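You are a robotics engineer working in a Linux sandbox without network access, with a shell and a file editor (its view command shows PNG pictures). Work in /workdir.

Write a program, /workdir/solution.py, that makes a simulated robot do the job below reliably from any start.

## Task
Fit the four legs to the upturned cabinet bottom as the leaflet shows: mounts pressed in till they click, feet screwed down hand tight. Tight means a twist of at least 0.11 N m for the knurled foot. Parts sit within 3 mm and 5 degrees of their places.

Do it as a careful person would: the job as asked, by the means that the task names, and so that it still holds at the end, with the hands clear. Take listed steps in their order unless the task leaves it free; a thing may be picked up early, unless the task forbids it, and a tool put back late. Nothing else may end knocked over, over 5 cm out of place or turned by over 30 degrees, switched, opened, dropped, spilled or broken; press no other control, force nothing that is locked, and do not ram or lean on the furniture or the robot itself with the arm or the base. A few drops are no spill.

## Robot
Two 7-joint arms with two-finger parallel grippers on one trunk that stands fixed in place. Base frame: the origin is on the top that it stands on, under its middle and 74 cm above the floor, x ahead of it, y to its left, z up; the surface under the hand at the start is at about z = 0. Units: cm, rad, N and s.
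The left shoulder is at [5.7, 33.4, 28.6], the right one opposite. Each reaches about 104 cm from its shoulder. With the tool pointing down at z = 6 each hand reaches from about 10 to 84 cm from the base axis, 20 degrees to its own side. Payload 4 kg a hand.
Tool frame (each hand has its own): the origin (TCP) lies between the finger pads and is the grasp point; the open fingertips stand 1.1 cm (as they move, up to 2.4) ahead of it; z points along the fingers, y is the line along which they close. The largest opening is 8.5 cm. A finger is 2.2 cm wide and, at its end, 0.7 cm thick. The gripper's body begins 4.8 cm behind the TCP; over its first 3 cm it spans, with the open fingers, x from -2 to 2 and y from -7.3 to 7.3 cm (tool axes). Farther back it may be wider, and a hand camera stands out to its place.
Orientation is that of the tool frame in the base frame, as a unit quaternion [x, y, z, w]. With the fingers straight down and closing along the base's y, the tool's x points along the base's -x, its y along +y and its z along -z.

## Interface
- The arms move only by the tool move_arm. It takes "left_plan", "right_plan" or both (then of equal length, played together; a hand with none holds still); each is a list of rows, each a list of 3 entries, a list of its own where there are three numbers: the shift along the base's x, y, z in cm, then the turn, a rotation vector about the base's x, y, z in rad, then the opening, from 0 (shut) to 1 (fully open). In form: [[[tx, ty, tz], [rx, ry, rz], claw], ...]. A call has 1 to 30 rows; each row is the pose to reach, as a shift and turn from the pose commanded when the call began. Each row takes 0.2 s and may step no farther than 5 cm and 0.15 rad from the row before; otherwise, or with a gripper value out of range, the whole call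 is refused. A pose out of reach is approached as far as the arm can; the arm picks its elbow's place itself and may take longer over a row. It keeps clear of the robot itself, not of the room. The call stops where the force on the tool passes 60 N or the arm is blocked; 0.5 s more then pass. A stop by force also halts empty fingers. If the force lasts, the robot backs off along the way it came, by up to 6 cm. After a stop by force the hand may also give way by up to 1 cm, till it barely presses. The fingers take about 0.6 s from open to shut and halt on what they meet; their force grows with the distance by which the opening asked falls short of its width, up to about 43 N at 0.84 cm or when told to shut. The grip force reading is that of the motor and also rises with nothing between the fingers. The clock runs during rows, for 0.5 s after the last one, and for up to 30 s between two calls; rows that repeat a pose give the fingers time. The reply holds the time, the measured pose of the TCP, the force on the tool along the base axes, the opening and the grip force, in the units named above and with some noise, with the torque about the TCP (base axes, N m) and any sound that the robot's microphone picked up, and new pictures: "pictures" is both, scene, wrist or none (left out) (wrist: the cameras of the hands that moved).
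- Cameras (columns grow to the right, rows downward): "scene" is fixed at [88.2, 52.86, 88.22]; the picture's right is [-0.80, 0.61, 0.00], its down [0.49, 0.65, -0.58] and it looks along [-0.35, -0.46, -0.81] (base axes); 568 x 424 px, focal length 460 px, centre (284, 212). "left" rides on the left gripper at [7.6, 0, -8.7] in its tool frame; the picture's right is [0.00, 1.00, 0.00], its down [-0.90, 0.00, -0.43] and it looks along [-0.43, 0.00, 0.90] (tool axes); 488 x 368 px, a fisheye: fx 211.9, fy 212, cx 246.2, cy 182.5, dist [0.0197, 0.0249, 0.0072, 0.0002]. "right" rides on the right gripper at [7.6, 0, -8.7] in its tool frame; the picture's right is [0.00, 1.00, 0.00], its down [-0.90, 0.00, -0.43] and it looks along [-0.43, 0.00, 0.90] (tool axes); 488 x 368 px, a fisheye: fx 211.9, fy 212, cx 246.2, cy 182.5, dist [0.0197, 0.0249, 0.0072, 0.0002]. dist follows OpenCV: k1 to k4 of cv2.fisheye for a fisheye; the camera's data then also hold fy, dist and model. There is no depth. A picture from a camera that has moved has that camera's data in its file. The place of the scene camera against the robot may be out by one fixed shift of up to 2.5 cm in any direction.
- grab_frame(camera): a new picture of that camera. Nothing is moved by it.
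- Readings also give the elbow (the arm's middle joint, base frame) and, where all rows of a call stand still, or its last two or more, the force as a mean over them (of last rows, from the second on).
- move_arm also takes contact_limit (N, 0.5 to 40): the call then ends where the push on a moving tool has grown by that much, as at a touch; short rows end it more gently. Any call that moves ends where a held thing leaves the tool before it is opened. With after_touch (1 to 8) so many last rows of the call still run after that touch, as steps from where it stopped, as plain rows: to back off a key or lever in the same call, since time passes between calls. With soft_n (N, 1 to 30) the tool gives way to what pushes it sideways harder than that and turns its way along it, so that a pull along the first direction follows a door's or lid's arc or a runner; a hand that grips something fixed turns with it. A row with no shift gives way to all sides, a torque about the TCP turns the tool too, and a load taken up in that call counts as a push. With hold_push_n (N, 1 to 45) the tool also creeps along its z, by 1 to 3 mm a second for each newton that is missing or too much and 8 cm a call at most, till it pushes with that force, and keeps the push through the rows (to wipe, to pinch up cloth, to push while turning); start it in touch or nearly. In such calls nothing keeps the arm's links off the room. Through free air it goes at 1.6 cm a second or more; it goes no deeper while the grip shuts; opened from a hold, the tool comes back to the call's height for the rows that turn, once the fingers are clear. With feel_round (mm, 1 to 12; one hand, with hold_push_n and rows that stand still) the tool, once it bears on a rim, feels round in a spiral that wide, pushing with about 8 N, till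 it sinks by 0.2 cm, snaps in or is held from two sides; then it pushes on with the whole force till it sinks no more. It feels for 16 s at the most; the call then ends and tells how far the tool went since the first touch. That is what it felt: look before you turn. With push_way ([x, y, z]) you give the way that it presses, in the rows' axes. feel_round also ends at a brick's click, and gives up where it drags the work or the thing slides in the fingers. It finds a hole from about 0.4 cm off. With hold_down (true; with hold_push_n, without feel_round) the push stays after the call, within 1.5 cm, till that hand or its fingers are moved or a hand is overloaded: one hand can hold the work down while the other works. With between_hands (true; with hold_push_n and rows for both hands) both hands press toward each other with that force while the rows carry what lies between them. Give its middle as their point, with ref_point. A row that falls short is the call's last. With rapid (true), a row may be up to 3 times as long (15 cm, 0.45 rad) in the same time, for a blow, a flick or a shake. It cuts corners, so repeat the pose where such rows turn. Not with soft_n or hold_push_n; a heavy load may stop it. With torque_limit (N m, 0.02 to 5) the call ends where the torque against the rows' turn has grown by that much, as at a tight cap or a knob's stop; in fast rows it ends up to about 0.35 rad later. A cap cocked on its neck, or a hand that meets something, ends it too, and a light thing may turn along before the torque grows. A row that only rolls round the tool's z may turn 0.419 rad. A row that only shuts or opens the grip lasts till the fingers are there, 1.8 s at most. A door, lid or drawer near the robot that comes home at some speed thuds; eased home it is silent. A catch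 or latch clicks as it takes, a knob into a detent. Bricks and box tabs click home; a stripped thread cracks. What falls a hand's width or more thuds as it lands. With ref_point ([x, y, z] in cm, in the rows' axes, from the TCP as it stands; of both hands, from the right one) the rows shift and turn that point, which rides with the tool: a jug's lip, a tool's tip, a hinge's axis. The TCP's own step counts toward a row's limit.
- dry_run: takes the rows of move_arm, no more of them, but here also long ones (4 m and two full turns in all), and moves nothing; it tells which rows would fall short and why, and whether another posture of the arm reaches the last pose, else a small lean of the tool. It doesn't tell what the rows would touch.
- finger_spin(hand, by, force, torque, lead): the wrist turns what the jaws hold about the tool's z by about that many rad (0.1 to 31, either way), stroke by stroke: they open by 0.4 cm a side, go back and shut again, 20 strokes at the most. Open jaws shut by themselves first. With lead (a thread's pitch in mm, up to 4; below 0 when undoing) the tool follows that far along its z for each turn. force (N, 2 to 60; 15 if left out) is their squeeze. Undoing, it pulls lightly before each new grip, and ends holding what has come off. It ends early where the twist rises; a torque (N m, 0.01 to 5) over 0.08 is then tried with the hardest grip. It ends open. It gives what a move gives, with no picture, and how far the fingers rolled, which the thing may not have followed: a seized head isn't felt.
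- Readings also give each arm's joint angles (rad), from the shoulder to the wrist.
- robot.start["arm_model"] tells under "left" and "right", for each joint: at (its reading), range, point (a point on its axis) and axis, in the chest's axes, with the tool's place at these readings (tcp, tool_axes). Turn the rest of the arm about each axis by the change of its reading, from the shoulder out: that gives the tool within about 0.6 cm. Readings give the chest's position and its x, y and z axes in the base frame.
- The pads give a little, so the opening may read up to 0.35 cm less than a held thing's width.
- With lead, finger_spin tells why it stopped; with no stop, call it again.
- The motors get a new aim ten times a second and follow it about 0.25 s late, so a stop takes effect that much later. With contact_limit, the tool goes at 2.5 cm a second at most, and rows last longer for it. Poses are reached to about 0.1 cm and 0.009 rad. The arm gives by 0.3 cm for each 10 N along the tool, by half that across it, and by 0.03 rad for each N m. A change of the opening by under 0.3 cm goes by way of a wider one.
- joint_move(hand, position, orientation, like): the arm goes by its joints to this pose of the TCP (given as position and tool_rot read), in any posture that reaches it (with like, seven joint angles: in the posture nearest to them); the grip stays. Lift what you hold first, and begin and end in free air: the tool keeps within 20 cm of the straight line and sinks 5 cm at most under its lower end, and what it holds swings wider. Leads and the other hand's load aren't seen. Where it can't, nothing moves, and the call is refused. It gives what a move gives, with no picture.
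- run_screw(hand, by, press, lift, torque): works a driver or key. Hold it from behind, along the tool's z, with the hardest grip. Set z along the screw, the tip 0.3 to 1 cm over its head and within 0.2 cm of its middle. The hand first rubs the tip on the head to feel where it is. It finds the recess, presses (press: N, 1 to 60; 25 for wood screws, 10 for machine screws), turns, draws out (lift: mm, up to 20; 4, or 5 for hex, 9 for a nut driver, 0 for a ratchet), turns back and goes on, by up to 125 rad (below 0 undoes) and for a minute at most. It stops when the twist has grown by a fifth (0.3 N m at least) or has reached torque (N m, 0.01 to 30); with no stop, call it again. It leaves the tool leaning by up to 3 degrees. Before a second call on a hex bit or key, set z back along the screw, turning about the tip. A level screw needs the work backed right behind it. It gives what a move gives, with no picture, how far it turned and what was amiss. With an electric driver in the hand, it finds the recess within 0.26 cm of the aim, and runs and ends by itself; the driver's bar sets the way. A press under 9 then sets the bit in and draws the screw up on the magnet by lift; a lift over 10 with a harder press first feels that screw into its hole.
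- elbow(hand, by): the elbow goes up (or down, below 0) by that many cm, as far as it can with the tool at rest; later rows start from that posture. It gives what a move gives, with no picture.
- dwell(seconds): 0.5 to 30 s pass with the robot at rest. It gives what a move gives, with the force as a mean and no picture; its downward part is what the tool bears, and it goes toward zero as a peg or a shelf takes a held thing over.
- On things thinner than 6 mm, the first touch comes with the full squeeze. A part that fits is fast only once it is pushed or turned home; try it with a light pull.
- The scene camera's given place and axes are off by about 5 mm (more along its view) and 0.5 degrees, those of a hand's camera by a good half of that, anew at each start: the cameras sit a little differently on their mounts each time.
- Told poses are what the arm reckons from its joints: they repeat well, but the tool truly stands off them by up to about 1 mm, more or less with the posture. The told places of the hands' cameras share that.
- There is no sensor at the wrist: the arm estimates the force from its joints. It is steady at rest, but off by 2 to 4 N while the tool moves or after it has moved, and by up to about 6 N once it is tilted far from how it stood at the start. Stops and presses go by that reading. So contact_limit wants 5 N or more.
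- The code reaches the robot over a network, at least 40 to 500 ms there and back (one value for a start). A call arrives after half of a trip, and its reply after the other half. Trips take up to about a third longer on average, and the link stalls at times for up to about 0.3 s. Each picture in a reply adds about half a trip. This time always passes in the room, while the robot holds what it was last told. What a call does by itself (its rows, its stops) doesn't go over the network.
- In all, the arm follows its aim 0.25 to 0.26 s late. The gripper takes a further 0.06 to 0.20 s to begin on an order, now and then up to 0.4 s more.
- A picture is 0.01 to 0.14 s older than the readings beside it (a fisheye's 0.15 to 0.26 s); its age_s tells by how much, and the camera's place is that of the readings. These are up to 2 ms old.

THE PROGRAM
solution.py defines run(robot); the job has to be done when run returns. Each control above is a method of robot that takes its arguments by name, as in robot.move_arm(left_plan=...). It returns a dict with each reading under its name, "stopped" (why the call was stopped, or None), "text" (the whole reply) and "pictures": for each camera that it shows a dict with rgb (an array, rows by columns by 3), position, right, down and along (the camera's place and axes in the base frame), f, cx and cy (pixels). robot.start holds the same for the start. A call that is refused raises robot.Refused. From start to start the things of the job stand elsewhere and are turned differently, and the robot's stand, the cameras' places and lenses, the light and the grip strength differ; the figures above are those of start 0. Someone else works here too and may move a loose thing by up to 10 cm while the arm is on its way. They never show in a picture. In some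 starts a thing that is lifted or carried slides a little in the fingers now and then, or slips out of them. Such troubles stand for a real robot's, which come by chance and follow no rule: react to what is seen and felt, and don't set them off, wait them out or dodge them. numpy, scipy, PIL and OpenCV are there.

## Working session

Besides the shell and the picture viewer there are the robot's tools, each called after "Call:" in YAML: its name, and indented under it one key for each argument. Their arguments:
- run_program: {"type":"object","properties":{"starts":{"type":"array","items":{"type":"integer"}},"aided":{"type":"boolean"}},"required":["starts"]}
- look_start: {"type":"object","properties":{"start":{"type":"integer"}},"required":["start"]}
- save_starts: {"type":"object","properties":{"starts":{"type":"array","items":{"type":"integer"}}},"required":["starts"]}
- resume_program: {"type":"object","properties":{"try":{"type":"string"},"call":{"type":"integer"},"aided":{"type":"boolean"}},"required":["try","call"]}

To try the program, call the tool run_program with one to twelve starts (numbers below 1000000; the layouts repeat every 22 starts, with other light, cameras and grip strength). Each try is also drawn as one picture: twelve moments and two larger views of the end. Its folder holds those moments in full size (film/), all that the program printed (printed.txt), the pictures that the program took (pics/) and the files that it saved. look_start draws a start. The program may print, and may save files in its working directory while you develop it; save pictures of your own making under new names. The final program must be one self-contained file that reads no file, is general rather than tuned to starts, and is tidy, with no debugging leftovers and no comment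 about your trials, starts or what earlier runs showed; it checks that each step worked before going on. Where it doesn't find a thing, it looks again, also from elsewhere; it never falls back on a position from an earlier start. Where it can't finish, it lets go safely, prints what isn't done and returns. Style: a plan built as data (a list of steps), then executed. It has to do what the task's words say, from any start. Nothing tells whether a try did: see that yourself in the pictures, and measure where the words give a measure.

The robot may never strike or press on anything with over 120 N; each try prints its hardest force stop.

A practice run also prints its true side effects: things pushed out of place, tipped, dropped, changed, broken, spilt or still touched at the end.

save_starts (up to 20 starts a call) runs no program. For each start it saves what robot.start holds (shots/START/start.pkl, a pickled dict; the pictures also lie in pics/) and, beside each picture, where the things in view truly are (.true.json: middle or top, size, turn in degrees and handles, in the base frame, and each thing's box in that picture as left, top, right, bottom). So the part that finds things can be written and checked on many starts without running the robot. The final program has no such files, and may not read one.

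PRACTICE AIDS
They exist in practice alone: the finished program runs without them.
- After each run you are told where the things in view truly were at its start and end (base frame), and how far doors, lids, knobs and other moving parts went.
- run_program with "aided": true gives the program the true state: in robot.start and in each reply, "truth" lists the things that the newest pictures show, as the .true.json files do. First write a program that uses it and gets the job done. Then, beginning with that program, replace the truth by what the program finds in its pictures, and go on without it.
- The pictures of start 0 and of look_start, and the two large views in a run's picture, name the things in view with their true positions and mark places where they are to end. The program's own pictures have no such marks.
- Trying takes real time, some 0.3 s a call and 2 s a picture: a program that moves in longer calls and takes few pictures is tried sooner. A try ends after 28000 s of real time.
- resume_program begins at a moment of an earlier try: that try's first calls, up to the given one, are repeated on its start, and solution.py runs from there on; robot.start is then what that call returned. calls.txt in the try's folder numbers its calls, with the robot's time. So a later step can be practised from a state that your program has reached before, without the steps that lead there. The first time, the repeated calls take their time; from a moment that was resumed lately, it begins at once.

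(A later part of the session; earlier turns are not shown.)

```bash
cd /workdir && cat src/3_views.py src/4_parts.py
```

```text
# ---------------------------------------------------------------- pictures

WOOD_TINT = 0.35


class View:
    """A picture of a hand's fisheye camera, with the pixels that the gripper leaves free."""

    def __init__(self, picture, tool, width, mounting):
        u, _, vt = np.linalg.svd(np.stack([picture['right'], picture['down'], picture['along']], 1))
        self.told = pose(picture['position'], u @ vt)
        self.tool = tool
        self.focal = np.array([picture['f'], picture['fy']])
        self.middle = np.array([picture['cx'], picture['cy']])
        self.lens = np.array(picture['dist'], float)
        self.mount(mounting)

        rgb = np.asarray(picture['rgb'], np.float32)
        rows, columns = np.indices(rgb.shape[:2])
        free = (np.hypot(columns - self.middle[0], rows - self.middle[1]) < 1.1 * self.focal[0]).astype(np.uint8)
        for solid in gripper_solids(width):
            pixels = self.project(apply(tool, solid.skin(1.0)))
            cv2.fillConvexPoly(free, cv2.convexHull(np.round(pixels).astype(np.int32)), 0)
        self.free = cv2.erode(free, np.ones((5, 5), np.uint8), borderValue=0).astype(np.float32)

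        # Most of any picture is wood, whose red-to-blue ratio lies a fixed step above that of the grey parts.
        rgb = cv2.GaussianBlur(rgb, (0, 0), 0.6)
        soft = np.log(cv2.GaussianBlur(rgb, (0, 0), 0.8) + 6)
        ratio = soft[..., 0] - soft[..., 2]
        neutral = np.median(ratio[self.free > 0]) - WOOD_TINT
        self.light = rgb.mean(2)
        self.warmth = rgb[..., 0] * math.exp(-neutral / 2) - rgb[..., 2] * math.exp(neutral / 2)
        self.tint = (ratio - neutral) / WOOD_TINT
        glare = 0.4 * np.log(self.light / np.median(self.light[self.free > 0]) + 1e-3).clip(-0.6, 1)
        glare += ((self.light - 175) / 100).clip(0, 1)
        self.grey = np.clip(np.minimum(1.8 - 2.8 * (self.tint + glare), 3.5 + 2 * self.tint), 0, 1)
        self.soft_grey = cv2.GaussianBlur(self.grey, (0, 0), 1.5)

    def mount(self, mounting):
        self.frame = nudged(self.told, mounting)
        self.eye = self.frame[:3, 3]

    def project(self, points):
        local = (np.asarray(points) - self.eye) @ self.frame[:3, :3]
        radius = np.hypot(local[..., 0], local[..., 1]) + 1e-9
        angle = np.minimum(np.arctan2(radius, local[..., 2]), 1.6)
        bent = angle * np.polyval(np.append(self.lens[::-1], 1), angle ** 2)
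        return local[..., :2] * (bent / radius)[..., None] * self.focal + self.middle

    def index(self, pixels):
        whole = np.clip(np.round(pixels).astype(int), 0, np.array(self.free.shape[::-1]) - 1)
        return whole[..., 1], whole[..., 0]

    def sample(self, image, pixels):
        return ndimage.map_coordinates(image, [pixels[..., 1], pixels[..., 0]], order=1, mode='constant')

    def at(self, image, points):
        """The image at these points of the room, and whether the camera has them in sight."""
        pixels = self.project(points)
        return self.sample(image, pixels), self.sample(self.free, pixels) > 0.99

    def across(self, frame, rows):
        """Pixels of the edge points in rows, and the unit step across each edge in the picture."""
        pixels = self.project(apply(frame, rows[:, 0]))
        along = unit(self.project(apply(frame, rows[:, 0] + 0.01 * rows[:, 1])) - pixels)
        normal = along[:, ::-1] * [1, -1]
        outward = self.project(apply(frame, rows[:, 0] + 0.01 * rows[:, 2])) - pixels
        return pixels, normal * np.sign((normal * outward).sum(1))[:, None]


def find_hole(view, guess, reach):
    """The middle of the dark hole within reach of the guess, on the guess's level; None if there is none."""
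    steps = np.arange(-1.1 - reach, 1.101 + reach, 0.05)
    grid = lifted(np.stack(np.meshgrid(steps, steps, indexing='ij'), -1), 0) + guess
    light, seen = view.at(view.light, grid)
    smooth = np.where(seen, ndimage.gaussian_filter(light, 4), np.inf)
    smooth[np.linalg.norm(grid - guess, axis=-1) > reach] = np.inf
    middle = grid.reshape(-1, 3)[np.argmin(smooth)]
    for _ in range(2):
        radius = np.linalg.norm(grid - middle, axis=-1)
        if not seen[radius < 1.1].all():
            return None
        ring = light[(radius > 0.85) & (radius < 1.1)]
        wood = np.median(ring)
        weight = np.clip((0.82 - light / wood) / 0.15, 0, 1) * (radius < 0.85)
        if np.percentile(ring, 5) < 0.75 * wood or not 0.35 < weight.sum() * 0.05 ** 2 < 1.4:
            return None
        middle = np.tensordot(weight, grid, 2) / weight.sum()
    return middle


def find_outline(views, image, outline, near, reach, yaws):
    """The level pose near a point at which image(view) best rises into the outline, and how well (0 to 1)."""
    cell = 0.3
    steps = np.arange(-reach - 24, reach + 24, cell)
    grid = lifted(np.stack(np.meshgrid(steps, steps, indexing='ij'), -1), 0) + near
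    slopes, count = 0, 0
    for view in views:
        level, seen = view.at(image(view), grid)
        seen = ndimage.binary_erosion(seen, iterations=3)[..., None]
        slope = np.stack([ndimage.gaussian_filter(level, 1.3, order=order) for order in ((1, 0), (0, 1))], -1)
        slopes, count = slopes + seen * slope / (np.linalg.norm(slope, axis=-1, keepdims=True) + 0.02), count + seen
    slopes = (slopes / np.maximum(count, 1)).astype(np.float32)
    points, normals = along_outline(outline, 1.0)
    best = (None, -1)
    for yaw in np.radians(yaws):
        turn = rot_z(yaw)[:2, :2]
        kernel = np.zeros((161, 161, 2), np.float32)
        kernel[tuple(np.round(points @ turn.T / cell).astype(int).T + 80)] = -normals @ turn.T / len(points)
        match = sum(cv2.filter2D(slopes[..., k], -1, kernel[..., k], borderType=cv2.BORDER_CONSTANT) for k in (0, 1))
        match[np.abs(grid - near).max(-1) > reach] = -1
        if match.max() > best[1]:
            best = (pose(grid.reshape(-1, 3)[match.argmax()], rot_z(yaw)), match.max())
    return best


def find_panel(views):
    return find_outline(views, lambda view: np.log(view.light + 10), PANEL_OUTLINE,
                        np.array([52, 0, PANEL_TOP]), 24, np.arange(-90, 90, 1.5))


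def find_leaflet(views, panel):
    """It stands between the panel and the robot, and is paler than the wood."""
    return find_outline(views, lambda view: -np.minimum(view.tint, 1.2), LEAFLET_BASE,
                        np.array([panel[0, 3] - 36, panel[1, 3], 0]), 11, np.arange(-30, 30, 1.0))


def fit_holes(views, panel, mounting, calibrate):
    """Fit the panel's pose, and if asked the camera's mounting, to the holes. Also gives how many were seen."""
    sights = []
    for reach in (1.3, 0.5):
        for view in views:
            view.mount(mounting)
        found = [(view, hole, find_hole(view, apply(panel, hole), reach)) for view in views for hole in PANEL_HOLES]
        sights = [(view, hole, view.project(middle)) for view, hole, middle in found if middle is not None]
        if len(sights) < 2:
            break

        def misses(step):
            for view in views:
                view.mount(mounting + step[6:])
            frame = nudged(panel, step)
            stiffness = [0.1, 0.1, 0.5, 30, 30, 1] + [1.5] * 3 + [80] * 3 if calibrate else [0.1, 0.1, 30, 1e3, 1e3, 5] + [1e4] * 6
            return np.concatenate([view.project(apply(frame, hole)) - pixel for view, hole, pixel in sights] + [step * stiffness])

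        step = least_squares(misses, np.zeros(12), loss='soft_l1', f_scale=0.4, x_scale='jac').x
        panel, mounting = nudged(panel, step), mounting + step[6:]
    for view in views:
        view.mount(mounting)
    return panel, mounting, sum(np.linalg.norm(view.project(apply(panel, hole)) - pixel) < 1.5 for view, hole, pixel in sights)


# ---------------------------------------------------------------- finding parts

SUPPORTS = (0, 0.9, 1.8, 2.7)   # heights that a loose part may rest on


@dataclass(eq=False)
class Part:
    kind: Kind
    frame: np.ndarray
    quality: float = 0.0            # the share of its edges that the pictures bore out
    evidence: float = -math.inf     # how many of them, less those that were missing
    views: tuple = ()

    def gap(self, points):
        local = apply(np.linalg.inv(self.frame), points)
        return np.min([prism.gap(local) for prism in self.kind.prisms], 0)


def eye_in(frame, view):
    return (view.eye - frame[:3, 3]) @ frame[:3, :3]


def match_edges(kind, frame, view, reach, others=()):
    """Look across each model edge in sight for the picture's edge: points, normals, pixels found, strengths."""
    eye = eye_in(frame, view)
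    outline, marks = kind.silhouette(eye), kind.seen_marks(eye)
    rows = np.vstack([outline, marks])
    is_mark = np.arange(len(rows)) >= len(outline)
    pixels, normals = view.across(frame, rows)
    usable = np.all([view.sample(view.free, pixels + side * normals) > 0.99 for side in (-1, 1)], 0)
    for other in others:
        eye = eye_in(other.frame, view)
        if angle_between(other.frame[:3, 3] - view.eye, frame[:3, 3] - view.eye) > 0.7:
            continue
        rays = apply(np.linalg.inv(other.frame) @ frame, rows[:, 0] + 0.25 * rows[:, 2] * ~is_mark[:, None]) - eye
        in_front = np.linalg.norm(eye) < np.linalg.norm(eye_in(frame, view))
        for prism in other.kind.prisms:
            usable &= ~(prism.crossed(eye, rays) & (~is_mark | in_front))
    rows, pixels, normals, is_mark = rows[usable], pixels[usable], normals[usable], is_mark[usable]

    steps = np.arange(-reach - 1.5, reach + 1.51, 0.5)
    probes = pixels[:, None] + steps[:, None] * normals[:, None]
    along = normals[:, None, ::-1] * [1, -1]
    light, warmth = (np.mean([view.sample(image, probes + k * along) for k in (-1, 0, 1)], 0)
                     for image in (view.light, view.warmth))
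    profile = np.where(is_mark[:, None], light, warmth + kind.darkness * light)
    scale = np.where(is_mark, 0.25 * light.max(1) + 4, 0.3 * light.max(1) + 4)
    rise = (profile[:, 4:] - profile[:, :-4]) / scale[:, None]
    steps = steps[2:-2]
    peak = 1 + np.argmax((np.minimum(rise, 0.7 + 0.3 * rise) * (1 - 0.4 * (steps / reach) ** 2))[:, 1:-1], 1)
    index = np.arange(len(rows))
    for _ in range(2):
        peak = np.clip(peak + (rise[index, peak + 1] > rise[index, peak]) - (rise[index, peak - 1] > rise[index, peak]),
                       1, len(steps) - 2)
    before, top, after = (rise[index, peak + k] for k in (-1, 0, 1))
    offset = steps[peak] + 0.25 * np.clip((after - before) / np.maximum(2 * top - before - after, 1e-6), -2, 2)
    return rows[:, 0], normals, pixels + offset[:, None] * normals, np.clip(top, 0, 0.5) * 2


def refine(kind, frame, views, reaches=(6, 4, 3, 2, 2), others=(), anchor=None, slack=(1, 1, 1, 0.5, 0.5, 0.5)):
    """Fit a part's pose to the edges in the views, tied to the anchor by the slack in the part's axes."""
    anchor = frame if anchor is None else anchor
    # With several views, each may sit a fraction of a pixel off, since the arm's told poses are not exact.
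    tie = np.diag(np.append(1 / np.array(slack, float) ** 2, np.full(2 * len(views), 10.0 if len(views) > 1 else 1e6)))
    for reach in reaches:
        matches = [(view,) + match_edges(kind, frame, view, reach, others) for view in views]
        strength = np.concatenate([match[4] for match in matches])
        if len(strength) < 25:
            return Part(kind, frame)

        def misses(trial):
            return np.concatenate([((view.project(apply(trial, points)) - found) * normals).sum(1)
                                   for view, points, normals, found, _ in matches])

        miss = misses(frame)
        slopes = np.hstack([np.stack([(misses(nudged(frame, step)) - miss) / 1e-3 for step in np.eye(6) * 1e-3], 1),
                            block_diag(*[match[2] for match in matches])])
        away = np.linalg.inv(anchor) @ frame
        away = np.concatenate([away[:3, 3], rotvec(away[:3, :3]), np.zeros(2 * len(views))])
        step = np.zeros(len(away))
        for width in (reach, reach / 2, reach / 3, reach / 3):
            weight = strength / (1 + ((miss + slopes @ step) / width) ** 2) ** 2
            step = -np.linalg.solve(slopes.T * weight @ slopes + tie, slopes.T * weight @ miss + tie @ away)
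        frame = nudged(frame, step)
    agreement = strength * np.exp(-((miss + slopes @ step) / 0.8) ** 2)
    return Part(kind, frame, agreement.mean(), (agreement - 0.4).sum(), tuple(views))


def best_views(views, point, count):
    """The nearest views that show the point, from sides as different as can be."""
    probes = point + np.vstack([np.eye(3), -np.eye(3)]) * 2
    worth = {view: view.at(view.free, probes)[1].mean() ** 2 / np.linalg.norm(view.eye - point) for view in views}
    chosen = []
    while len(chosen) < count and max(worth.values(), default=0) > 0.006:
        chosen.append(max(worth, key=worth.get))
        worth = {view: value * min(1, 0.4 + 2 * angle_between(view.eye - point, chosen[-1].eye - point))
                 for view, value in worth.items() if view is not chosen[-1]}
    return chosen


def rough_poses(kind, lean, spot, views):
    """The two poses with this lean near the spot whose outlines best part grey from wood, with their scores."""
    steps = np.arange(-3.0, 3.1, 0.6)
    span = 2 * math.pi / (kind.symmetry or 24) if abs(math.sin(lean)) < 0.1 else 2 * math.pi
    ranked = []
    for yaw in np.arange(0, span - 0.01, math.pi / 12):
        axes = rot_z(yaw) @ rot([lean, 0, 0])
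        places = np.array(list(itertools.product(steps + spot[0], steps + spot[1], SUPPORTS))) + kind.height(axes) * UP
        frame = pose(places.mean(0), axes)
        total, weight = np.zeros(len(places)), np.full(len(places), 15.0)
        for view in views:
            pixels, normals = view.across(frame, kind.silhouette(eye_in(frame, view))[::2])
            pixels = pixels + (view.project(places) - view.project(frame[:3, 3]))[:, None]
            inner, outer = (view.index(pixels + side * normals) for side in (-2, 2))
            usable = view.free[inner] * view.free[outer]
            total += ((view.soft_grey[inner] - 0.7 * view.soft_grey[outer]) * usable).sum(1)
            weight += usable.sum(1)
        ranked.append(((total / weight).max(), pose(places[np.argmax(total / weight)], axes)))
    return sorted(ranked, key=lambda entry: -entry[0])[:2]


def polish(part, views, others=(), **tie):
    """Refine a part's pose; a leg shows its turn at the tenon alone, so it is tried at several."""
    turns = np.radians([0, 22, 45, 67]) if part.kind is LEG else [0]
    fits = [refine(part.kind, rolled(part.frame, turn), views, (4, 3, 2, 2, 2), others, **tie) for turn in turns]
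    return max(fits, key=lambda fit: fit.quality)


def identify(spot, views, others):
    """The part that best explains what the views show at the spot, or None."""
    views = best_views(views, spot, 4)
    if len(views) < 2:
        return None
    rough = [(score, kind, frame) for kind in KINDS for lean in kind.rests
             for score, frame in rough_poses(kind, lean, spot, views[:3])]
    least = max(0.35, max(score for score, _, _ in rough) - 0.2)
    parts = [refine(kind, frame, views, others=others) for score, kind, frame in rough if score > least]
    parts = [part for part in parts if -0.6 < apply(part.frame, part.kind.corners)[:, 2].min() < PANEL_TOP + 0.7]
    if not parts:
        return None
    return polish(max(parts, key=lambda part: part.evidence), views, others)


def find_parts(views, low, high, known, taken):
    """The parts between two corners of the bench besides the known ones, and grey spots that are unexplained.

    Room that looks grey from all sides is explained piece by piece; taken(points) tells where no part can be."""
    cell = 0.7
    axes = [np.arange(a, b, cell) for a, b in zip(low, high)] + [np.arange(1.2, 12, cell)]
    voxels = np.stack(np.meshgrid(*axes, indexing='ij'), -1)
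    grey, seen = np.zeros(voxels.shape[:3]), np.zeros(voxels.shape[:3])
    for view in views:
        value, in_sight = view.at(view.grey, voxels)
        in_sight &= np.linalg.norm(voxels - view.eye, axis=-1) < 48
        grey += value * in_sight
        seen += in_sight
    solid = (seen >= 2) & (grey > 0.75 * seen)
    solid[solid] = ~taken(voxels[solid])
    for part in known:
        solid[solid] = part.gap(voxels[solid]) > 1.2
    parts, spots = [], []
    for _ in range(30):
        lumps = ndimage.label(solid)[0]
        solid &= np.isin(lumps, lumps[voxels[..., 2] < 5.5])
        bulk = ndimage.gaussian_filter(solid.sum(2) * cell, 1.5)
        if bulk.max() < 0.7:
            break
        apart = np.linalg.norm(voxels[..., :2] - voxels[:, :, 0, :2].reshape(-1, 2)[bulk.argmax()], axis=-1)
        spot = voxels[solid & (apart < 3)].mean(0)
        part = identify(spot, views, known + parts)
        solid &= apart > 2
        if part and part.quality > 0.45 and all(distance(part.frame, other.frame) > 2.5 for other in known + parts):
            parts.append(part)
            solid[solid] = part.gap(voxels[solid]) > 1.2
        else:
            spots.append(spot)
    return parts, spots
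```

```bash
cd /workdir && cat src/5_hand.py src/6_bench.py
```

```text
# ---------------------------------------------------------------- the hands

class Trouble(Exception):
    """Something went wrong that another look and another go may mend."""


class Hand:
    MIDDLE_TURN, TURN_RANGE = 2.55, 2.7     # the wrist's roll about the vertical, from straight ahead to its own side

    def __init__(self, robot, name, side):
        self.robot, self.name, self.side = robot, name, side
        model = robot.start['arm_model'][name]
        chain = np.array([model['point'][k] for k in (1, 3, 5)] + [model['tcp']])
        self.shoulder = chain[0] + robot.start['chest position']
        self.upper_arm, self.forearm, self.hand_length = np.linalg.norm(np.diff(chain, axis=0), axis=1)
        self.mounting = np.zeros(6)     # the camera's true place against its told one
        self.claw = 1.0
        self.load = None                # the held part, in the tool's axes
        self.latched = None             # whether a mount was last heard to snap in or to pop out
        self.read(robot.start)

    def read(self, reply):
        self.reply = reply
        self.tool = pose(reply[self.name + '_position'], Rotation.from_quat(reply[self.name + '_tool_rot']).as_matrix())
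        self.width = reply[self.name + '_opening']
        self.roll = reply[self.name + '_joint angles'][6]
        self.twist = reply[self.name + '_moment'][2]
        for sound in re.findall('snap|pop', ' '.join(re.findall('heard:.*', reply['text']))):
            self.latched = sound == 'snap'
        return reply

    def split(self, frame, near=None):
        """An orientation as a lean from straight down and a turn about the vertical."""
        near = self.side * self.MIDDLE_TURN if near is None else near
        lean = unit(np.cross(-UP, frame[:3, 2])) * angle_between(-UP, frame[:3, 2])
        return lean, near + wrap(heading(rot(-lean) @ frame[:3, :3] @ DOWN) - near)

    def off_middle(self, frame):
        return abs(self.split(frame)[1] - self.side * self.MIDDLE_TURN)

    def elbow(self, tool):
        """Roughly where the elbow is with the tool at this pose; None if the arm can't get there."""
        wrist = apply(tool, -self.hand_length * UP)
        span = np.linalg.norm(wrist - self.shoulder)
        if not 26 < span < self.upper_arm + self.forearm - 0.9:
            return None
        way = (wrist - self.shoulder) / span
        along = (span ** 2 + self.upper_arm ** 2 - self.forearm ** 2) / (2 * span)
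        elbow = self.shoulder + along * way + math.sqrt(self.upper_arm ** 2 - along ** 2) * unit(UP - way[2] * way)
        return elbow if angle_between(wrist - elbow, tool[:3, 2]) < 2.02 else None

    def path(self, stops, step=4.0, swing=0.13):
        """Poses in small steps from the first stop through the others, with the wrist kept off its end."""
        poses = []
        lean, turn = self.split(stops[0], self.side * (self.MIDDLE_TURN - self.roll) if stops[0] is self.tool else None)
        for start, goal in zip(stops, stops[1:]):
            new_lean, new_turn = self.split(goal, turn)
            if abs(new_turn - turn) > 0.3:
                new_turn = self.split(goal)[1]
            count = max(1, math.ceil(max(distance(start, goal) / step,
                                         (np.linalg.norm(new_lean - lean) + abs(new_turn - turn)) / swing)))
            for t in np.arange(1, count + 1) / count:
                poses.append(pose((1 - t) * start[:3, 3] + t * goal[:3, 3],
                                  rot((1 - t) * lean + t * new_lean) @ rot_z((1 - t) * turn + t * new_turn) @ DOWN))
            poses.append(goal)
            lean, turn = new_lean, new_turn
        return poses

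    def rows(self, poses):
        return {self.name + '_plan': [[(frame[:3, 3] - self.tool[:3, 3]).tolist(),
                                       rotvec(frame[:3, :3] @ self.tool[:3, :3].T).tolist(), self.claw] for frame in poses]}

    def can_go(self, stops):
        try:
            return 'fall short' not in self.robot.dry_run(**self.rows(self.path([self.tool] + stops, 30, 0.9)))['text']
        except self.robot.Refused:
            return False

    def play(self, poses, **options):
        """Run through the poses in one call, and tell why it stopped early, if it did."""
        stopped = self.read(self.robot.move_arm(**self.rows(poses), **options))['stopped']
        if self.load and self.claw == 0 and self.width < self.load.kind.width - 1.0:
            name, self.load = self.load.kind.name, None
            raise Trouble(f'the {name} slipped out of the {self.name} hand')
        return stopped

    def move(self, *stops, step=4.0):
        """Go through the stops in free air."""
        poses = self.path([self.tool, *stops], step)
        for first in range(0, len(poses), 30):
            stopped = self.play(poses[first:first + 30])
            if stopped:
                raise Trouble(f'the {self.name} arm was stopped: {stopped}')
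        if distance(self.tool, stops[-1]) > 1.0:
            raise Trouble(f'the {self.name} arm fell short')

    def settle(self, goal):
        """Take up the last millimetre to the goal."""
        for _ in range(3):
            self.move(goal)
            if distance(self.tool, goal) < 0.04 and np.linalg.norm(rotvec(self.tool[:3, :3] @ goal[:3, :3].T)) < 0.005:
                break

    def feel(self, goal, force, step=0.5):
        """Go slowly toward the goal, and tell whether something was touched on the way."""
        step = max(step, distance(self.tool, goal) / 28)
        return bool(self.play(self.path([self.tool, goal], step), contact_limit=force))

    def set_fingers(self, width):
        self.claw = min(1.0, width / FULL_OPENING)
        self.play([self.tool] * 3)

    def still_holds(self):
        try:
            self.set_fingers(0)
        except Trouble:
            return False
        return True

    def look(self):
        self.play([self.tool], pictures='wrist')
        return View(self.reply['pictures'][self.name], self.tool, round(self.width, 1), self.mounting)


# ---------------------------------------------------------------- the bench as it is known, and ways across it

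CRUISE = 11.0           # the least height for anything that crosses the bench, so that it passes over a standing leg
STAND_OFF = 5.0         # how far behind the grip the hand has a last look
FINGER_ROOM = 2.4       # how much wider than a part the fingers open
MAX_PITCH = 0.45        # a part that is held farther off its axis is stood up and taken anew
TIPPING_BACK = 0.75     # a mount that is let go at this lean tips back onto its pegs
STAND_SPOTS = [(0, 0), (7, 0), (0, -8), (0, 8), (-5, 0)]
BELOW = {LEG: MOUNT, FOOT: LEG}


class Bench:
    def __init__(self):
        self.panel = pose([52, 0, PANEL_TOP])
        self.board = None
        self.leaflet = None
        self.loose = []
        self.fitted = {}    # (kind, station) to the part's pose in the panel's axes

    def station(self, number):
        return self.panel @ pose(lifted(STATIONS[number], 0), rot_z(math.pi / 2))

    def fitted_part(self, kind, number):
        return Part(kind, self.panel @ self.fitted[kind, number])

    def parts(self, without=()):
        return ([part for part in self.loose if part not in without]
                + [self.fitted_part(*key) for key in self.fitted if key not in without])

    def missing(self, least_quality):
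        """Whether some part is neither fitted nor known that surely."""
        kinds = [kind for kind, _ in self.fitted] + [part.kind for part in self.loose if part.quality > least_quality]
        return any(kinds.count(kind) < len(STATIONS) for kind in KINDS)

    def in_leaflet(self, points):
        return LEAFLET.gap(apply(np.linalg.inv(self.leaflet @ LEAFLET_AXES), points)) < -1.0

    def solids(self, without=()):
        solids = [(self.panel, Prism(PANEL_OUTLINE, -1.8, 0))]
        if self.board is not None:
            solids += [(self.board, prism) for prism in BOARD]
        if self.leaflet is not None:
            solids.append((self.leaflet @ LEAFLET_AXES, LEAFLET))
        solids += [(part.frame, prism) for part in self.parts(without) for prism in part.kind.prisms[:3]]
        return [(np.linalg.inv(frame), prism, apply(frame, prism.corners)) for frame, prism in solids]

    def base(self, kind, number):
        """The pose of what takes a part at a station: the pair of holes, the mount or the leg."""
        return self.station(number) if kind is MOUNT else self.fitted_part(BELOW[kind], number).frame

    def stands(self, kind, most):
        """Poses in which a part can be left on the middle of the panel, each with its lean, which is under most."""
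        leans = {sign * lean for lean in kind.rests + ((TIPPING_BACK,) if kind is MOUNT else ()) for sign in (1, -1)}
        result = []
        for (x, y), lean, yaw in itertools.product(STAND_SPOTS, sorted(leans), np.arange(12) * math.pi / 6):
            axes = rot_z(yaw) @ rot([lean, 0, 0])
            if abs(lean) < most:
                result.append((self.panel @ pose([x, y, kind.height(axes)], axes), abs(lean)))
        return result


def seats(kind, base, lift=0.0):
    """The poses in which a part is home on its base, or lifted above that."""
    return [base @ pose((kind.seat + lift) * UP) @ turn for turn in kind.turns()]


def room(solids, points):
    """The least gap between the points and the solids, as far as it is under 2 cm."""
    least = 2.0
    low, high = points.min(0), points.max(0)
    for inverse, prism, corners in solids:
        near, far = corners.min(0) - 2, corners.max(0) + 2
        if (near < high).all() and (far > low).all():
            close = points[((points > near) & (points < far)).all(1)]
            least = min(least, prism.gap(apply(inverse, close)).min(initial=2.0))
    return least


def body_points(width, load=None):
    points = hand_points(round(width, 1))
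    return np.vstack([points, apply(load.frame, load.kind.skin)]) if load else points


def arm_room(hand, solids, tools, body):
    """The least gap round hand, load and forearm at these poses; below 0 if one of them is out of reach."""
    least = 2.0
    for tool in tools:
        elbow = hand.elbow(tool)
        if elbow is None:
            return -9.0
        forearm = np.linspace(apply(tool, -hand.hand_length * UP), elbow, 12)
        forearm = (forearm[:, None] + 6 * np.vstack([np.eye(3), -np.eye(3)])).reshape(-1, 3)
        least = min(least, room(solids, apply(tool, body)), room(solids, forearm))
        if least < 0:
            break
    return least


def find_route(hand, bench, start, goal, body):
    """Stops that lead up, across and down to the goal, clear of everything; None if there are none."""
    def raised(frame, z, x=None):
        return pose([frame[0, 3] if x is None else x, frame[1, 3], z], frame[:3, :3])

    lowest = max(start[2, 3], goal[2, 3])
    if np.linalg.norm((goal - start)[:2, 3]) > 12:
        lowest = max(lowest, CRUISE - min((body @ frame[2, :3]).min() for frame in (start, goal)))
    middle, solids = bench.panel[0, 3], bench.solids()
    for z in lowest + np.array([0, 3, 6, 10, 15]):
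        if arm_room(hand, solids, hand.path([raised(goal, z), goal], 2.5), body) < 0.15:
            return None
        for via in ([], [start], [goal], [start, goal]):
            stops = [raised(start, z)] + [raised(frame, z, middle) for frame in via] + [raised(goal, z)]
            if arm_room(hand, solids, hand.path(stops, 3.0, 0.25)[1:-2], body) > 1.5:
                return [stop for stop in stops if min(distance(stop, start), distance(stop, goal)) > 0.01] + [goal]
    return None


def placings(hand, solids, homes, load):
    """Of the homes (pose and cost) for the load, those that the hand can serve, the cheapest first."""
    options = []
    for home, cost in homes:
        tool = home @ np.linalg.inv(load.frame)
        lean = angle_between(tool[:3, 2], -UP)
        if lean < 1.6 and hand.off_middle(tool) < hand.TURN_RANGE and hand.elbow(tool) is not None:
            options.append((cost + 0.3 * lean + 0.05 * hand.off_middle(tool) ** 2, home, tool))
    width = load.kind.width
    for _, home, tool in sorted(options, key=lambda option: option[0]):
        leaving = [tool, backed(tool, STAND_OFF)]
        if (arm_room(hand, solids, [tool], body_points(width)) > 0.4
                and arm_room(hand, solids, leaving, body_points(width + FINGER_ROOM)) > 0.4
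                and arm_room(hand, solids, [shifted(tool, z * UP) for z in (1, 4, 8)], body_points(width, load)) > 0.4):
            yield home, tool


def grip_options(hand, solids, part, most_pitch):
    """The grips on a loose part that leave room all round, the best first."""
    options = []
    opened, shut = body_points(part.kind.width + FINGER_ROOM), body_points(part.kind.width)
    for grip, pitch, cost in grips(part.kind):
        tool = part.frame @ grip
        lean = angle_between(tool[:3, 2], -UP)
        if pitch < most_pitch and lean < 1.15 and abs(tool[2, 1]) < 0.65 and hand.off_middle(tool) < hand.TURN_RANGE:
            options.append((cost + 0.3 * lean + 0.3 * abs(tool[2, 1]) + 0.015 * hand.off_middle(tool) ** 2, grip, tool))
    ready = []
    for cost, grip, tool in sorted(options, key=lambda option: option[0]):
        while ready and ready[0][0] <= cost:
            yield ready.pop(0)[1]
        gap = arm_room(hand, solids, [backed(tool, back) for back in (0, 2.5, STAND_OFF)], opened)
        if gap > 0.2:
            gap = min(gap, arm_room(hand, solids, [shifted(tool, z * UP) for z in (0, 3, 7, 11)], shut))
        if gap > 0.2:
            ready = sorted(ready + [(cost + 0.4 * max(0, 1.2 - gap) ** 2, grip)], key=lambda option: option[0])
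    for _, grip in ready:
        yield grip
```

```bash
cd /workdir && cat src/7_job.py
```

```text
# ---------------------------------------------------------------- the job

# Poses of the tool to look from, as: ahead of the panel's middle, to the hand's own side, height, turn, lean about y.
PANEL_LOOKS = [(0, 0, 22, 0, 0), (3, 0, 16, 0, -0.25), (0, 4, 18, 1.5, 0), (-2, 2, 20, 3.0, 0)]
SURVEY_LOOKS = [(6, 4, 22, 3.0, -0.1), (7, 22, 22, 3.0, 0), (7, 38, 22, 3.0, 0), (-6, 36, 24, 1.6, 0),
                (-10, 42, 24, 0, 0.2), (-10, 24, 24, 0, 0.2), (7, 18, 23, 0, 0), (7, 38, 23, 0, 0)]
CLOSE_LOOKS = [(3, 6, 19, 0.3, 0), (0, -3, 19, 1.6, 0), (-2, 5, 19, 3.0, 0), (2, 2, 19, 4.4, 0)]
BENCH_CORNERS = np.array([[-36, -46], [24, 48]])    # round the panel's middle
LIKELY, SURE = 0.45, 0.62                           # qualities of a fit
TIGHT = 0.15                                        # N m: the 0.11 asked for, and the reading's noise


class Job:
    def __init__(self, robot):
        self.robot = robot
        self.hands = [Hand(robot, 'right', -1), Hand(robot, 'left', 1)]
        self.bench = Bench()

    # ------------------------------------------------------------ getting about

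    def park(self, hand):
        goal = pose([46, self.bench.panel[1, 3] + 47 * hand.side, 29], rot_z(hand.split(hand.tool)[1]) @ DOWN)
        if distance(hand.tool, goal) > 8:
            self.go(hand, goal)

    def take_turn(self, hand):
        for other in self.hands:
            if other is not hand:
                self.park(other)

    def route(self, hand, goal, width=None, then=()):
        """Stops to the goal, if there is a clear way and the arm can follow it and go on from there."""
        body = body_points(width or hand.width, hand.load)
        stops = find_route(hand, self.bench, hand.tool, goal, body)
        return stops if stops and hand.can_go([*stops, *then]) else None

    def go(self, hand, goal):
        stops = self.route(hand, goal)
        if not stops:
            raise Trouble(f'the {hand.name} hand has no clear way')
        hand.move(*stops)

    def hand_for(self, point):
        return self.hands[int(point[1] > self.bench.panel[1, 3])]

    def look_round(self, hand, middle, looks):
        """Views from those of the looks round the middle that the hand can get to."""
        self.take_turn(hand)
        views = []
        for ahead, aside, z, turn, lean in looks:
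            axes = rot([0, lean, 0]) @ rot_z(turn * hand.side) @ DOWN
            stops = self.route(hand, pose([middle[0] + ahead, middle[1] + aside * hand.side, z], axes), FULL_OPENING)
            if stops:
                hand.claw = 1.0
                hand.move(*stops)
                views.append(hand.look())
        return views

    # ------------------------------------------------------------ looking

    def find_panel(self):
        """Find the panel by its outline, and tell whether it is somewhere else than was thought."""
        bench = self.bench
        for hand, looks in itertools.product(self.hands, ([(0, 0, 25, 0, 0)], [(0, 14, 28, 0, 0), (0, -10, 28, 0, 0)])):
            panel, quality = find_panel(self.look_round(hand, bench.panel[:2, 3], looks))
            if quality > 0.5:
                if np.linalg.norm((panel - bench.panel)[:2, 3]) > 0.8 or abs(heading(panel) - heading(bench.panel)) > 0.04:
                    bench.panel = panel
                return
        raise Trouble('the panel is not to be seen')

    def get_bearings(self):
        """Find the panel, set both cameras right by its holes, and find the leaflet and the parts."""
        self.find_panel()
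        views = []
        for hand in self.hands:
            own = self.look_round(hand, self.bench.panel[:2, 3], PANEL_LOOKS + SURVEY_LOOKS)
            panel, hand.mounting, holes = fit_holes(own, self.bench.panel, hand.mounting, True)
            if holes < 20:
                raise Trouble('too few holes are to be seen in the panel')
            self.bench.panel = pose(panel[:3, 3], rot_z(heading(panel)))
            views += own
        self.bench.board = shifted(self.bench.panel, -PANEL_TOP * UP)
        self.take_full_stock(views)

    def survey(self):
        self.find_panel()
        self.take_full_stock([view for hand in self.hands for view in self.look_round(hand, self.bench.board[:2, 3], SURVEY_LOOKS)])

    def take_full_stock(self, views):
        bench = self.bench
        bench.leaflet = find_leaflet(views, bench.board)[0]
        spots = self.take_stock(views, *(bench.board[:2, 3] + BENCH_CORNERS))
        for spot in [part.frame[:3, 3] for part in bench.loose if part.quality < SURE] + spots[:6]:
            if bench.missing(SURE):
                self.look_closer(spot)

    def take_stock(self, views, low, high):
        """Bring the loose parts between two corners up to date, and tell the grey spots that none explains."""
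        bench = self.bench
        for part in [part for part in bench.loose if np.all((low < part.frame[:2, 3]) & (part.frame[:2, 3] < high))]:
            bench.loose.remove(part)
            near = best_views(views, part.frame[:3, 3], 4)
            if len(near) > 1:
                fit = polish(refine(part.kind, part.frame, near, others=bench.parts()), near, bench.parts())
                if fit.quality > SURE:
                    bench.loose.append(fit)
        parts, spots = find_parts(views, low, high, bench.parts(), bench.in_leaflet)
        bench.loose += parts
        return spots

    def look_closer(self, spot):
        """Look at a place from several sides, and take what is there into stock."""
        board = self.bench.board[:2, 3]
        views = self.look_round(self.hand_for(spot), [np.clip(spot[0], board[0] - 12, board[0] + 10), spot[1]], CLOSE_LOOKS)
        self.take_stock(views, np.maximum(spot[:2] - 7, board + BENCH_CORNERS[0]), np.minimum(spot[:2] + 7, board + BENCH_CORNERS[1]))

    def measure_load(self, hand, view, thorough=False):
        """Bring the held part's pose in the hand up to date."""
        kind, others, slack = hand.load.kind, self.bench.parts(), (0.3, 0.3, 0.3, 0.1, 0.1, 0.3)
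        fit = refine(kind, view.tool @ hand.load.frame, [view], others=others, slack=slack)
        if fit.quality < 0.55:
            starts = [view.tool @ pose([x, 0, z], rot([0, swing, 0])) @ hand.load.frame
                      for x in (-0.7, 0, 0.7) for z in (-0.5, 0.5, 1.5) for swing in (-0.3, 0, 0.3)]
            fit = max([fit] + [refine(kind, start, [view], others=others) for start in starts], key=lambda part: part.evidence)
        if thorough:
            fit = polish(fit, [view], others, slack=slack)
        if fit.quality < LIKELY:
            raise Trouble(f'the {kind.name} does not sit well in the hand')
        hand.load.frame = np.linalg.inv(view.tool) @ fit.frame

    def measure_base(self, kind, number, view):
        """The pose of what takes the part at a station, as the view shows it."""
        base = self.bench.base(kind, number)
        if kind is MOUNT:
            holes = [find_hole(view, apply(base, [side * PEG_SPAN, 0, 0]), 1.3) for side in (-1, 1)]
            if any(hole is None for hole in holes) or abs(np.linalg.norm(holes[1] - holes[0]) - 2 * PEG_SPAN) > 0.2:
                raise Trouble('the holes are not where they were')
            span = holes[1] - holes[0]
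            return pose((holes[0] + holes[1]) / 2, rot_z(math.atan2(span[1], span[0])))
        fit = refine(BELOW[kind], base, [view], (9, 6, 4, 3, 2, 2), self.bench.parts([(BELOW[kind], number)]),
                     slack=(1, 1, 0.02, 0.003, 0.003, 0.1 if kind is LEG else 0.003))
        if fit.quality < 0.5:
            raise Trouble(f'the {fit.kind.name} is not where it was')
        return fit.frame

    def is_in_place(self, hand, kind, number):
        """Whether a fitted part is seen where it belongs: from where the hand is, or else from round about."""
        frame, others = self.bench.fitted_part(kind, number).frame, self.bench.parts([(kind, number)])
        for again in (False, True):
            views = self.look_round(hand, frame[:2, 3], [(0, 0, 22, turn, 0) for turn in (0.5, 2.5, 4.5)]) if again else [hand.look()]
            fit = refine(kind, frame, views, others=others, slack=(0.3, 0.3, 0.3, 0.05, 0.05, 0.05))
            if fit.quality > 0.5 and distance(fit.frame, frame) < 0.45:
                return True
        return False

    # ------------------------------------------------------------ taking and leaving parts

    def grip_plans(self, part, number):
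        """Ways to take a part, the best first: the hand, the grip, and stands for it (None: straight to the station)."""
        kind, bench = part.kind, self.bench
        around, base = bench.solids([part]), bench.base(kind, number)
        aside, station_aside = (frame[1, 3] - bench.panel[1, 3] for frame in (part.frame, base))
        hands = [hand for hand in sorted(self.hands, key=lambda hand: -hand.side * (aside + station_aside)) if hand.side * aside > -18]
        poised, at_station = [(seat, 0) for seat in seats(kind, base, kind.entry)], bench.solids([part, (BELOW.get(kind), number)])
        for hand in hands:
            for grip in grip_options(hand, around, part, MAX_PITCH):
                if any(placings(hand, at_station, poised, Part(kind, np.linalg.inv(grip)))):
                    yield hand, grip, None
        for most, hand in itertools.product((max(0.1, tilt(part.frame) - 0.4), tilt(part.frame) + 0.4), hands):
            stands = bench.stands(kind, most)
            for grip in grip_options(hand, around, part, math.pi):
                if any(placings(hand, around, stands, Part(kind, np.linalg.inv(grip)))):
                    yield hand, grip, stands

    def reach_for(self, kind, number):
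        """Bring a hand to just behind a grip on the nearest loose part of this kind that can be taken."""
        parts = [part for part in self.bench.loose if part.kind is kind]
        if not parts:
            raise Trouble(f'no loose {kind.name} is to be found')
        opened = kind.width + FINGER_ROOM
        for part in sorted(parts, key=lambda part: (part.quality < SURE, distance(part.frame, self.bench.panel) > 10,
                                                    distance(part.frame, self.bench.station(number)))):
            for hand, grip, stands in itertools.islice(self.grip_plans(part, number), 60):
                self.take_turn(hand)
                tool = part.frame @ grip
                stops = self.route(hand, backed(tool, STAND_OFF), opened, then=[tool, shifted(tool, 11 * UP)])
                if stops:
                    hand.claw = opened / FULL_OPENING
                    hand.move(*stops)
                    return hand, part, grip, stands
        raise Trouble(f'there is no way to take hold of a {kind.name}')

    def pick(self, hand, part, grip):
        """Make sure that the part is still there, grip it and lift it."""
        kind, view, others = part.kind, hand.look(), self.bench.parts([part])
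        there = refine(kind, part.frame, [view], others=others, slack=(0.1, 0.1, 0.1, 0.05, 0.05, 0.3))
        if there.quality < LIKELY or distance(there.frame, part.frame) > 0.7:
            raise Trouble(f'the {kind.name} is no longer where it was')
        frame = matched(polish(there, [view, *part.views[:3]], others).frame, part.frame)
        tool = frame @ grip
        hand.move(backed(tool, STAND_OFF))
        if hand.feel(tool, 10) and distance(hand.tool, tool) > 0.3:
            raise Trouble(f'the fingers met something on the way to the {kind.name}')
        hand.set_fingers(0)
        if abs(hand.width - kind.width) > 0.45:
            raise Trouble(f'the fingers missed the {kind.name}')
        self.bench.loose.remove(part)
        hand.load = Part(kind, np.linalg.inv(grip))
        hand.move(shifted(hand.tool, 4 * UP), step=1.0)

    def let_go(self, hand):
        hand.load = None
        hand.set_fingers(hand.width + FINGER_ROOM)
        hand.move(backed(hand.tool, STAND_OFF), step=1.5)
        hand.move(shifted(hand.tool, 2 * UP))

    def put_down(self, hand, stands):
        """Leave the held part on the most upright of the stands that the hand can serve, and tell where."""
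        load = hand.load
        for home, tool in itertools.islice(placings(hand, self.bench.solids(), stands, load), 60):
            stops = self.route(hand, shifted(tool, 4 * UP), then=[tool, backed(tool, STAND_OFF)])
            if stops:
                break
        else:
            raise Trouble(f'there is no room to put the {load.kind.name} down')
        hand.move(*stops)
        try:
            self.measure_load(hand, hand.look())
            tool = (matched(home, hand.tool @ load.frame) if tilt(home) < 0.1 else home) @ np.linalg.inv(load.frame)
            hand.move(shifted(tool, 1.5 * UP))
        except Trouble:
            if not hand.load:
                raise
        hand.feel(shifted(tool, -0.15 * UP), 7, 0.15)
        self.let_go(hand)
        return home[:3, 3]

    def carry_to_station(self, hand, number):
        """Take the held part beside its station, where the camera sees both, with a look at it over the bare panel."""
        kind, bench = hand.load.kind, self.bench
        poised = [(seat, 0) for seat in seats(kind, bench.base(kind, number), kind.entry)]
        for home, tool in placings(hand, bench.solids([(BELOW.get(kind), number)]), poised, hand.load):
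            ahead = unit(tool[:3, 0] * [1, 1, 0])
            beside = shifted(tool, 3 * UP - 6.5 * ahead)
            middle = shifted(tool, (bench.panel - home)[:3, 3] * [1, 1, 0] - 3.25 * ahead)
            middle[2, 3] = max(beside[2, 3], CRUISE + 4)
            onward = find_route(hand, bench, middle, beside, body_points(kind.width, hand.load))
            stops = onward and self.route(hand, middle, then=[*onward, tool, shifted(tool, -kind.entry * UP)])
            if stops:
                hand.move(*stops)
                self.measure_load(hand, hand.look(), thorough=True)
                hand.move(*onward)
                return
        raise Trouble(f'there is no way to bring the {kind.name} to its station')

    def insert(self, hand, number):
        """Line the held part up with its seat by sight, put it in and let go."""
        load, beside = hand.load, hand.tool
        for attempt in range(4):
            view = hand.look()
            self.measure_load(hand, view, thorough=attempt > 0)
            held = hand.tool @ load.frame
            seat = max(seats(load.kind, self.measure_base(load.kind, number, view)), key=lambda seat: seat[:3, 0] @ held[:3, 0])
            seat = seat if load.kind.symmetry else matched(seat, held)
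            tool = seat @ np.linalg.inv(load.frame)
            hand.move(shifted(tool, (load.kind.entry + 2.5) * UP))
            hand.settle(shifted(tool, (load.kind.entry + 0.6) * UP))
            if self.press_in(hand, seat, search=attempt > 0):
                self.bench.fitted[load.kind, number] = np.linalg.inv(self.bench.panel) @ seat
                self.let_go(hand)
                return
            hand.move(shifted(tool, (load.kind.entry + 3) * UP), beside, step=1.5)
        raise Trouble(f'the {load.kind.name} does not go in')

    def press_in(self, hand, seat, search):
        """Lower the held part into its seat, and tell whether it is home."""
        def proud():
            return (hand.tool @ hand.load.frame)[2, 3] - seat[2, 3]

        kind, hand.latched = hand.load.kind, None
        hand.feel(shifted(hand.tool, -(proud() + 0.6) * UP), 8, 0.25)
        if search and proud() > 0.6 * kind.entry:
            hand.play([hand.tool] * 3, hold_push_n=10, feel_round=3, push_way=[0, 0, -1])
        if kind is not MOUNT:
            return proud() < 0.4
        for force in (15, 28):
            if not hand.latched and proud() < 0.7 * kind.entry:
                hand.feel(shifted(hand.tool, -(proud() + 0.04 * force) * UP), force, 0.15)
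        return hand.latched

    # ------------------------------------------------------------ screwing

    def tighten(self, hand):
        """Turn the foot on slowly till it resists, and give the twist that it bore: the reading's drop at letting go."""
        hand.set_fingers(0)
        for _ in range(5):
            if hand.play([rolled(hand.tool, 0.003 * row) for row in range(1, 31)], torque_limit=0.14):
                break
        hand.play([hand.tool] * 3)
        loaded = hand.twist
        hand.set_fingers(FOOT.width + 1)
        return loaded - hand.twist

    def turn_till_tight(self, hand):
        """A light grip spins the foot down and the last bit goes slowly, since a hard twist unlatches the mount."""
        for _ in range(5):
            if hand.read(self.robot.finger_spin(hand=hand.name, by=28, force=5, torque=0.06, lead=10 * THREAD_PITCH))['stopped']:
                for _ in range(3):
                    twist = self.tighten(hand)
                    if twist >= TIGHT:
                        return twist
        raise Trouble('the foot does not come tight')

    def latch_again(self, hand):
        hand.set_fingers(0)
        for force in (15, 28):
            if not hand.latched:
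                hand.feel(shifted(hand.tool, -0.05 * force * UP), force, 0.15)
        if not hand.latched:
            raise Trouble('the mount has popped out and does not click again')

    # ------------------------------------------------------------ the steps

    def fit(self, kind, number):
        """Fit a part at a station; one that can't go there as it is gripped is stood on the panel and taken anew."""
        for _ in range(5):
            if (kind, number) in self.bench.fitted:
                break
            hand, part, grip, stands = self.reach_for(kind, number)
            self.pick(hand, part, grip)
            if stands:
                self.look_closer(self.put_down(hand, stands))
                continue
            self.carry_to_station(hand, number)
            self.insert(hand, number)
            if not self.is_in_place(hand, kind, number):
                del self.bench.fitted[kind, number]
                raise Trouble(f'the {kind.name} did not stay in its place')
        if (kind, number) not in self.bench.fitted:
            raise Trouble(f'the {kind.name} does not come to lie so that it can be fitted')

    def screw_down(self, number):
        bench = self.bench
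        foot = bench.fitted_part(FOOT, number).frame
        hand = self.hand_for(foot[:3, 3])
        self.take_turn(hand)
        grip = grip_at(FOOT, rot_z(hand.side * hand.MIDDLE_TURN) @ DOWN, FOOT.holds[0])
        hand.claw = (FOOT.width + FINGER_ROOM) / FULL_OPENING
        self.go(hand, shifted(grip, foot[:3, 3] + STAND_OFF * UP))
        view, others = hand.look(), bench.parts([(FOOT, number)])
        seen = max((refine(FOOT, shifted(foot, -down * UP), [view], others=others, slack=(0.2, 0.2, 0.5, 0.01, 0.01, 0.01))
                    for down in (0, THREAD_LENGTH / 2, THREAD_LENGTH)), key=lambda part: part.evidence)
        if seen.quality < LIKELY:
            raise Trouble('the foot is not on its leg')
        tool = shifted(grip, seen.frame[:3, 3])
        hand.move(shifted(tool, 2 * UP))
        hand.settle(tool)
        hand.latched = True
        twist = self.turn_till_tight(hand)
        if not hand.latched:
            self.latch_again(hand)
        self.let_go(hand)
        on_top = bench.fitted[FOOT, number]
        bench.fitted[FOOT, number] = shifted(on_top, -THREAD_LENGTH * UP)
        if not self.is_in_place(hand, FOOT, number):
            bench.fitted[FOOT, number] = on_top
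            raise Trouble('the foot has not gone all the way down')
        print(f'Foot {number + 1} is down and bore a twist of {twist:.2f} N m.')

    def clear_hands(self):
        for hand in self.hands:
            self.park(hand)

    def empty_hands(self):
        """Put down what is held, and draw the hands back from the bench."""
        for hand in self.hands:
            if hand.load and hand.still_holds():
                hand.move(shifted(hand.tool, 3 * UP), step=1.0)
                self.put_down(hand, self.bench.stands(hand.load.kind, 4))
            elif hand.tool[2, 3] < 18:
                hand.set_fingers(hand.width + 1.5 * (hand.claw == 0))
                hand.move(backed(hand.tool, STAND_OFF), step=1.5)

    def recover(self):
        self.empty_hands()
        if self.bench.board is not None:
            self.survey()


def make_plan():
    numbers = range(len(STATIONS))
    plan = [('find the panel and the parts', Job.get_bearings, ())]
    plan += [(f'press in mount {number + 1}', Job.fit, (MOUNT, number)) for number in numbers]
    plan += [(f'put in leg {number + 1}', Job.fit, (LEG, number)) for number in numbers]
    for number in numbers:
        plan += [(f'put on foot {number + 1}', Job.fit, (FOOT, number)),
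                 (f'screw down foot {number + 1}', Job.screw_down, (number,))]
    return plan + [('take the hands away', Job.clear_hands, ())]


def attempt(job, words, *calls):
    """Make the calls, and tell whether all went well."""
    try:
        for action, arguments in calls:
            action(job, *arguments)
        return True
    except (Trouble, job.robot.Refused) as trouble:
        print(f'{words}: {trouble}')
        return False


def run(robot):
    job = Job(robot)
    plan = make_plan()
    for index, (words, action, arguments) in enumerate(plan):
        step, mend = (action, arguments), (Job.recover, ())
        if not attempt(job, words, step) and not any(attempt(job, words, mend, step) for _ in range(5)):
            attempt(job, 'let go', (Job.empty_hands, ()), (Job.clear_hands, ()))
            print('Not done: ' + '; '.join(step[0] for step in plan[index:]))
            return
    print('All four legs are fitted.')
```

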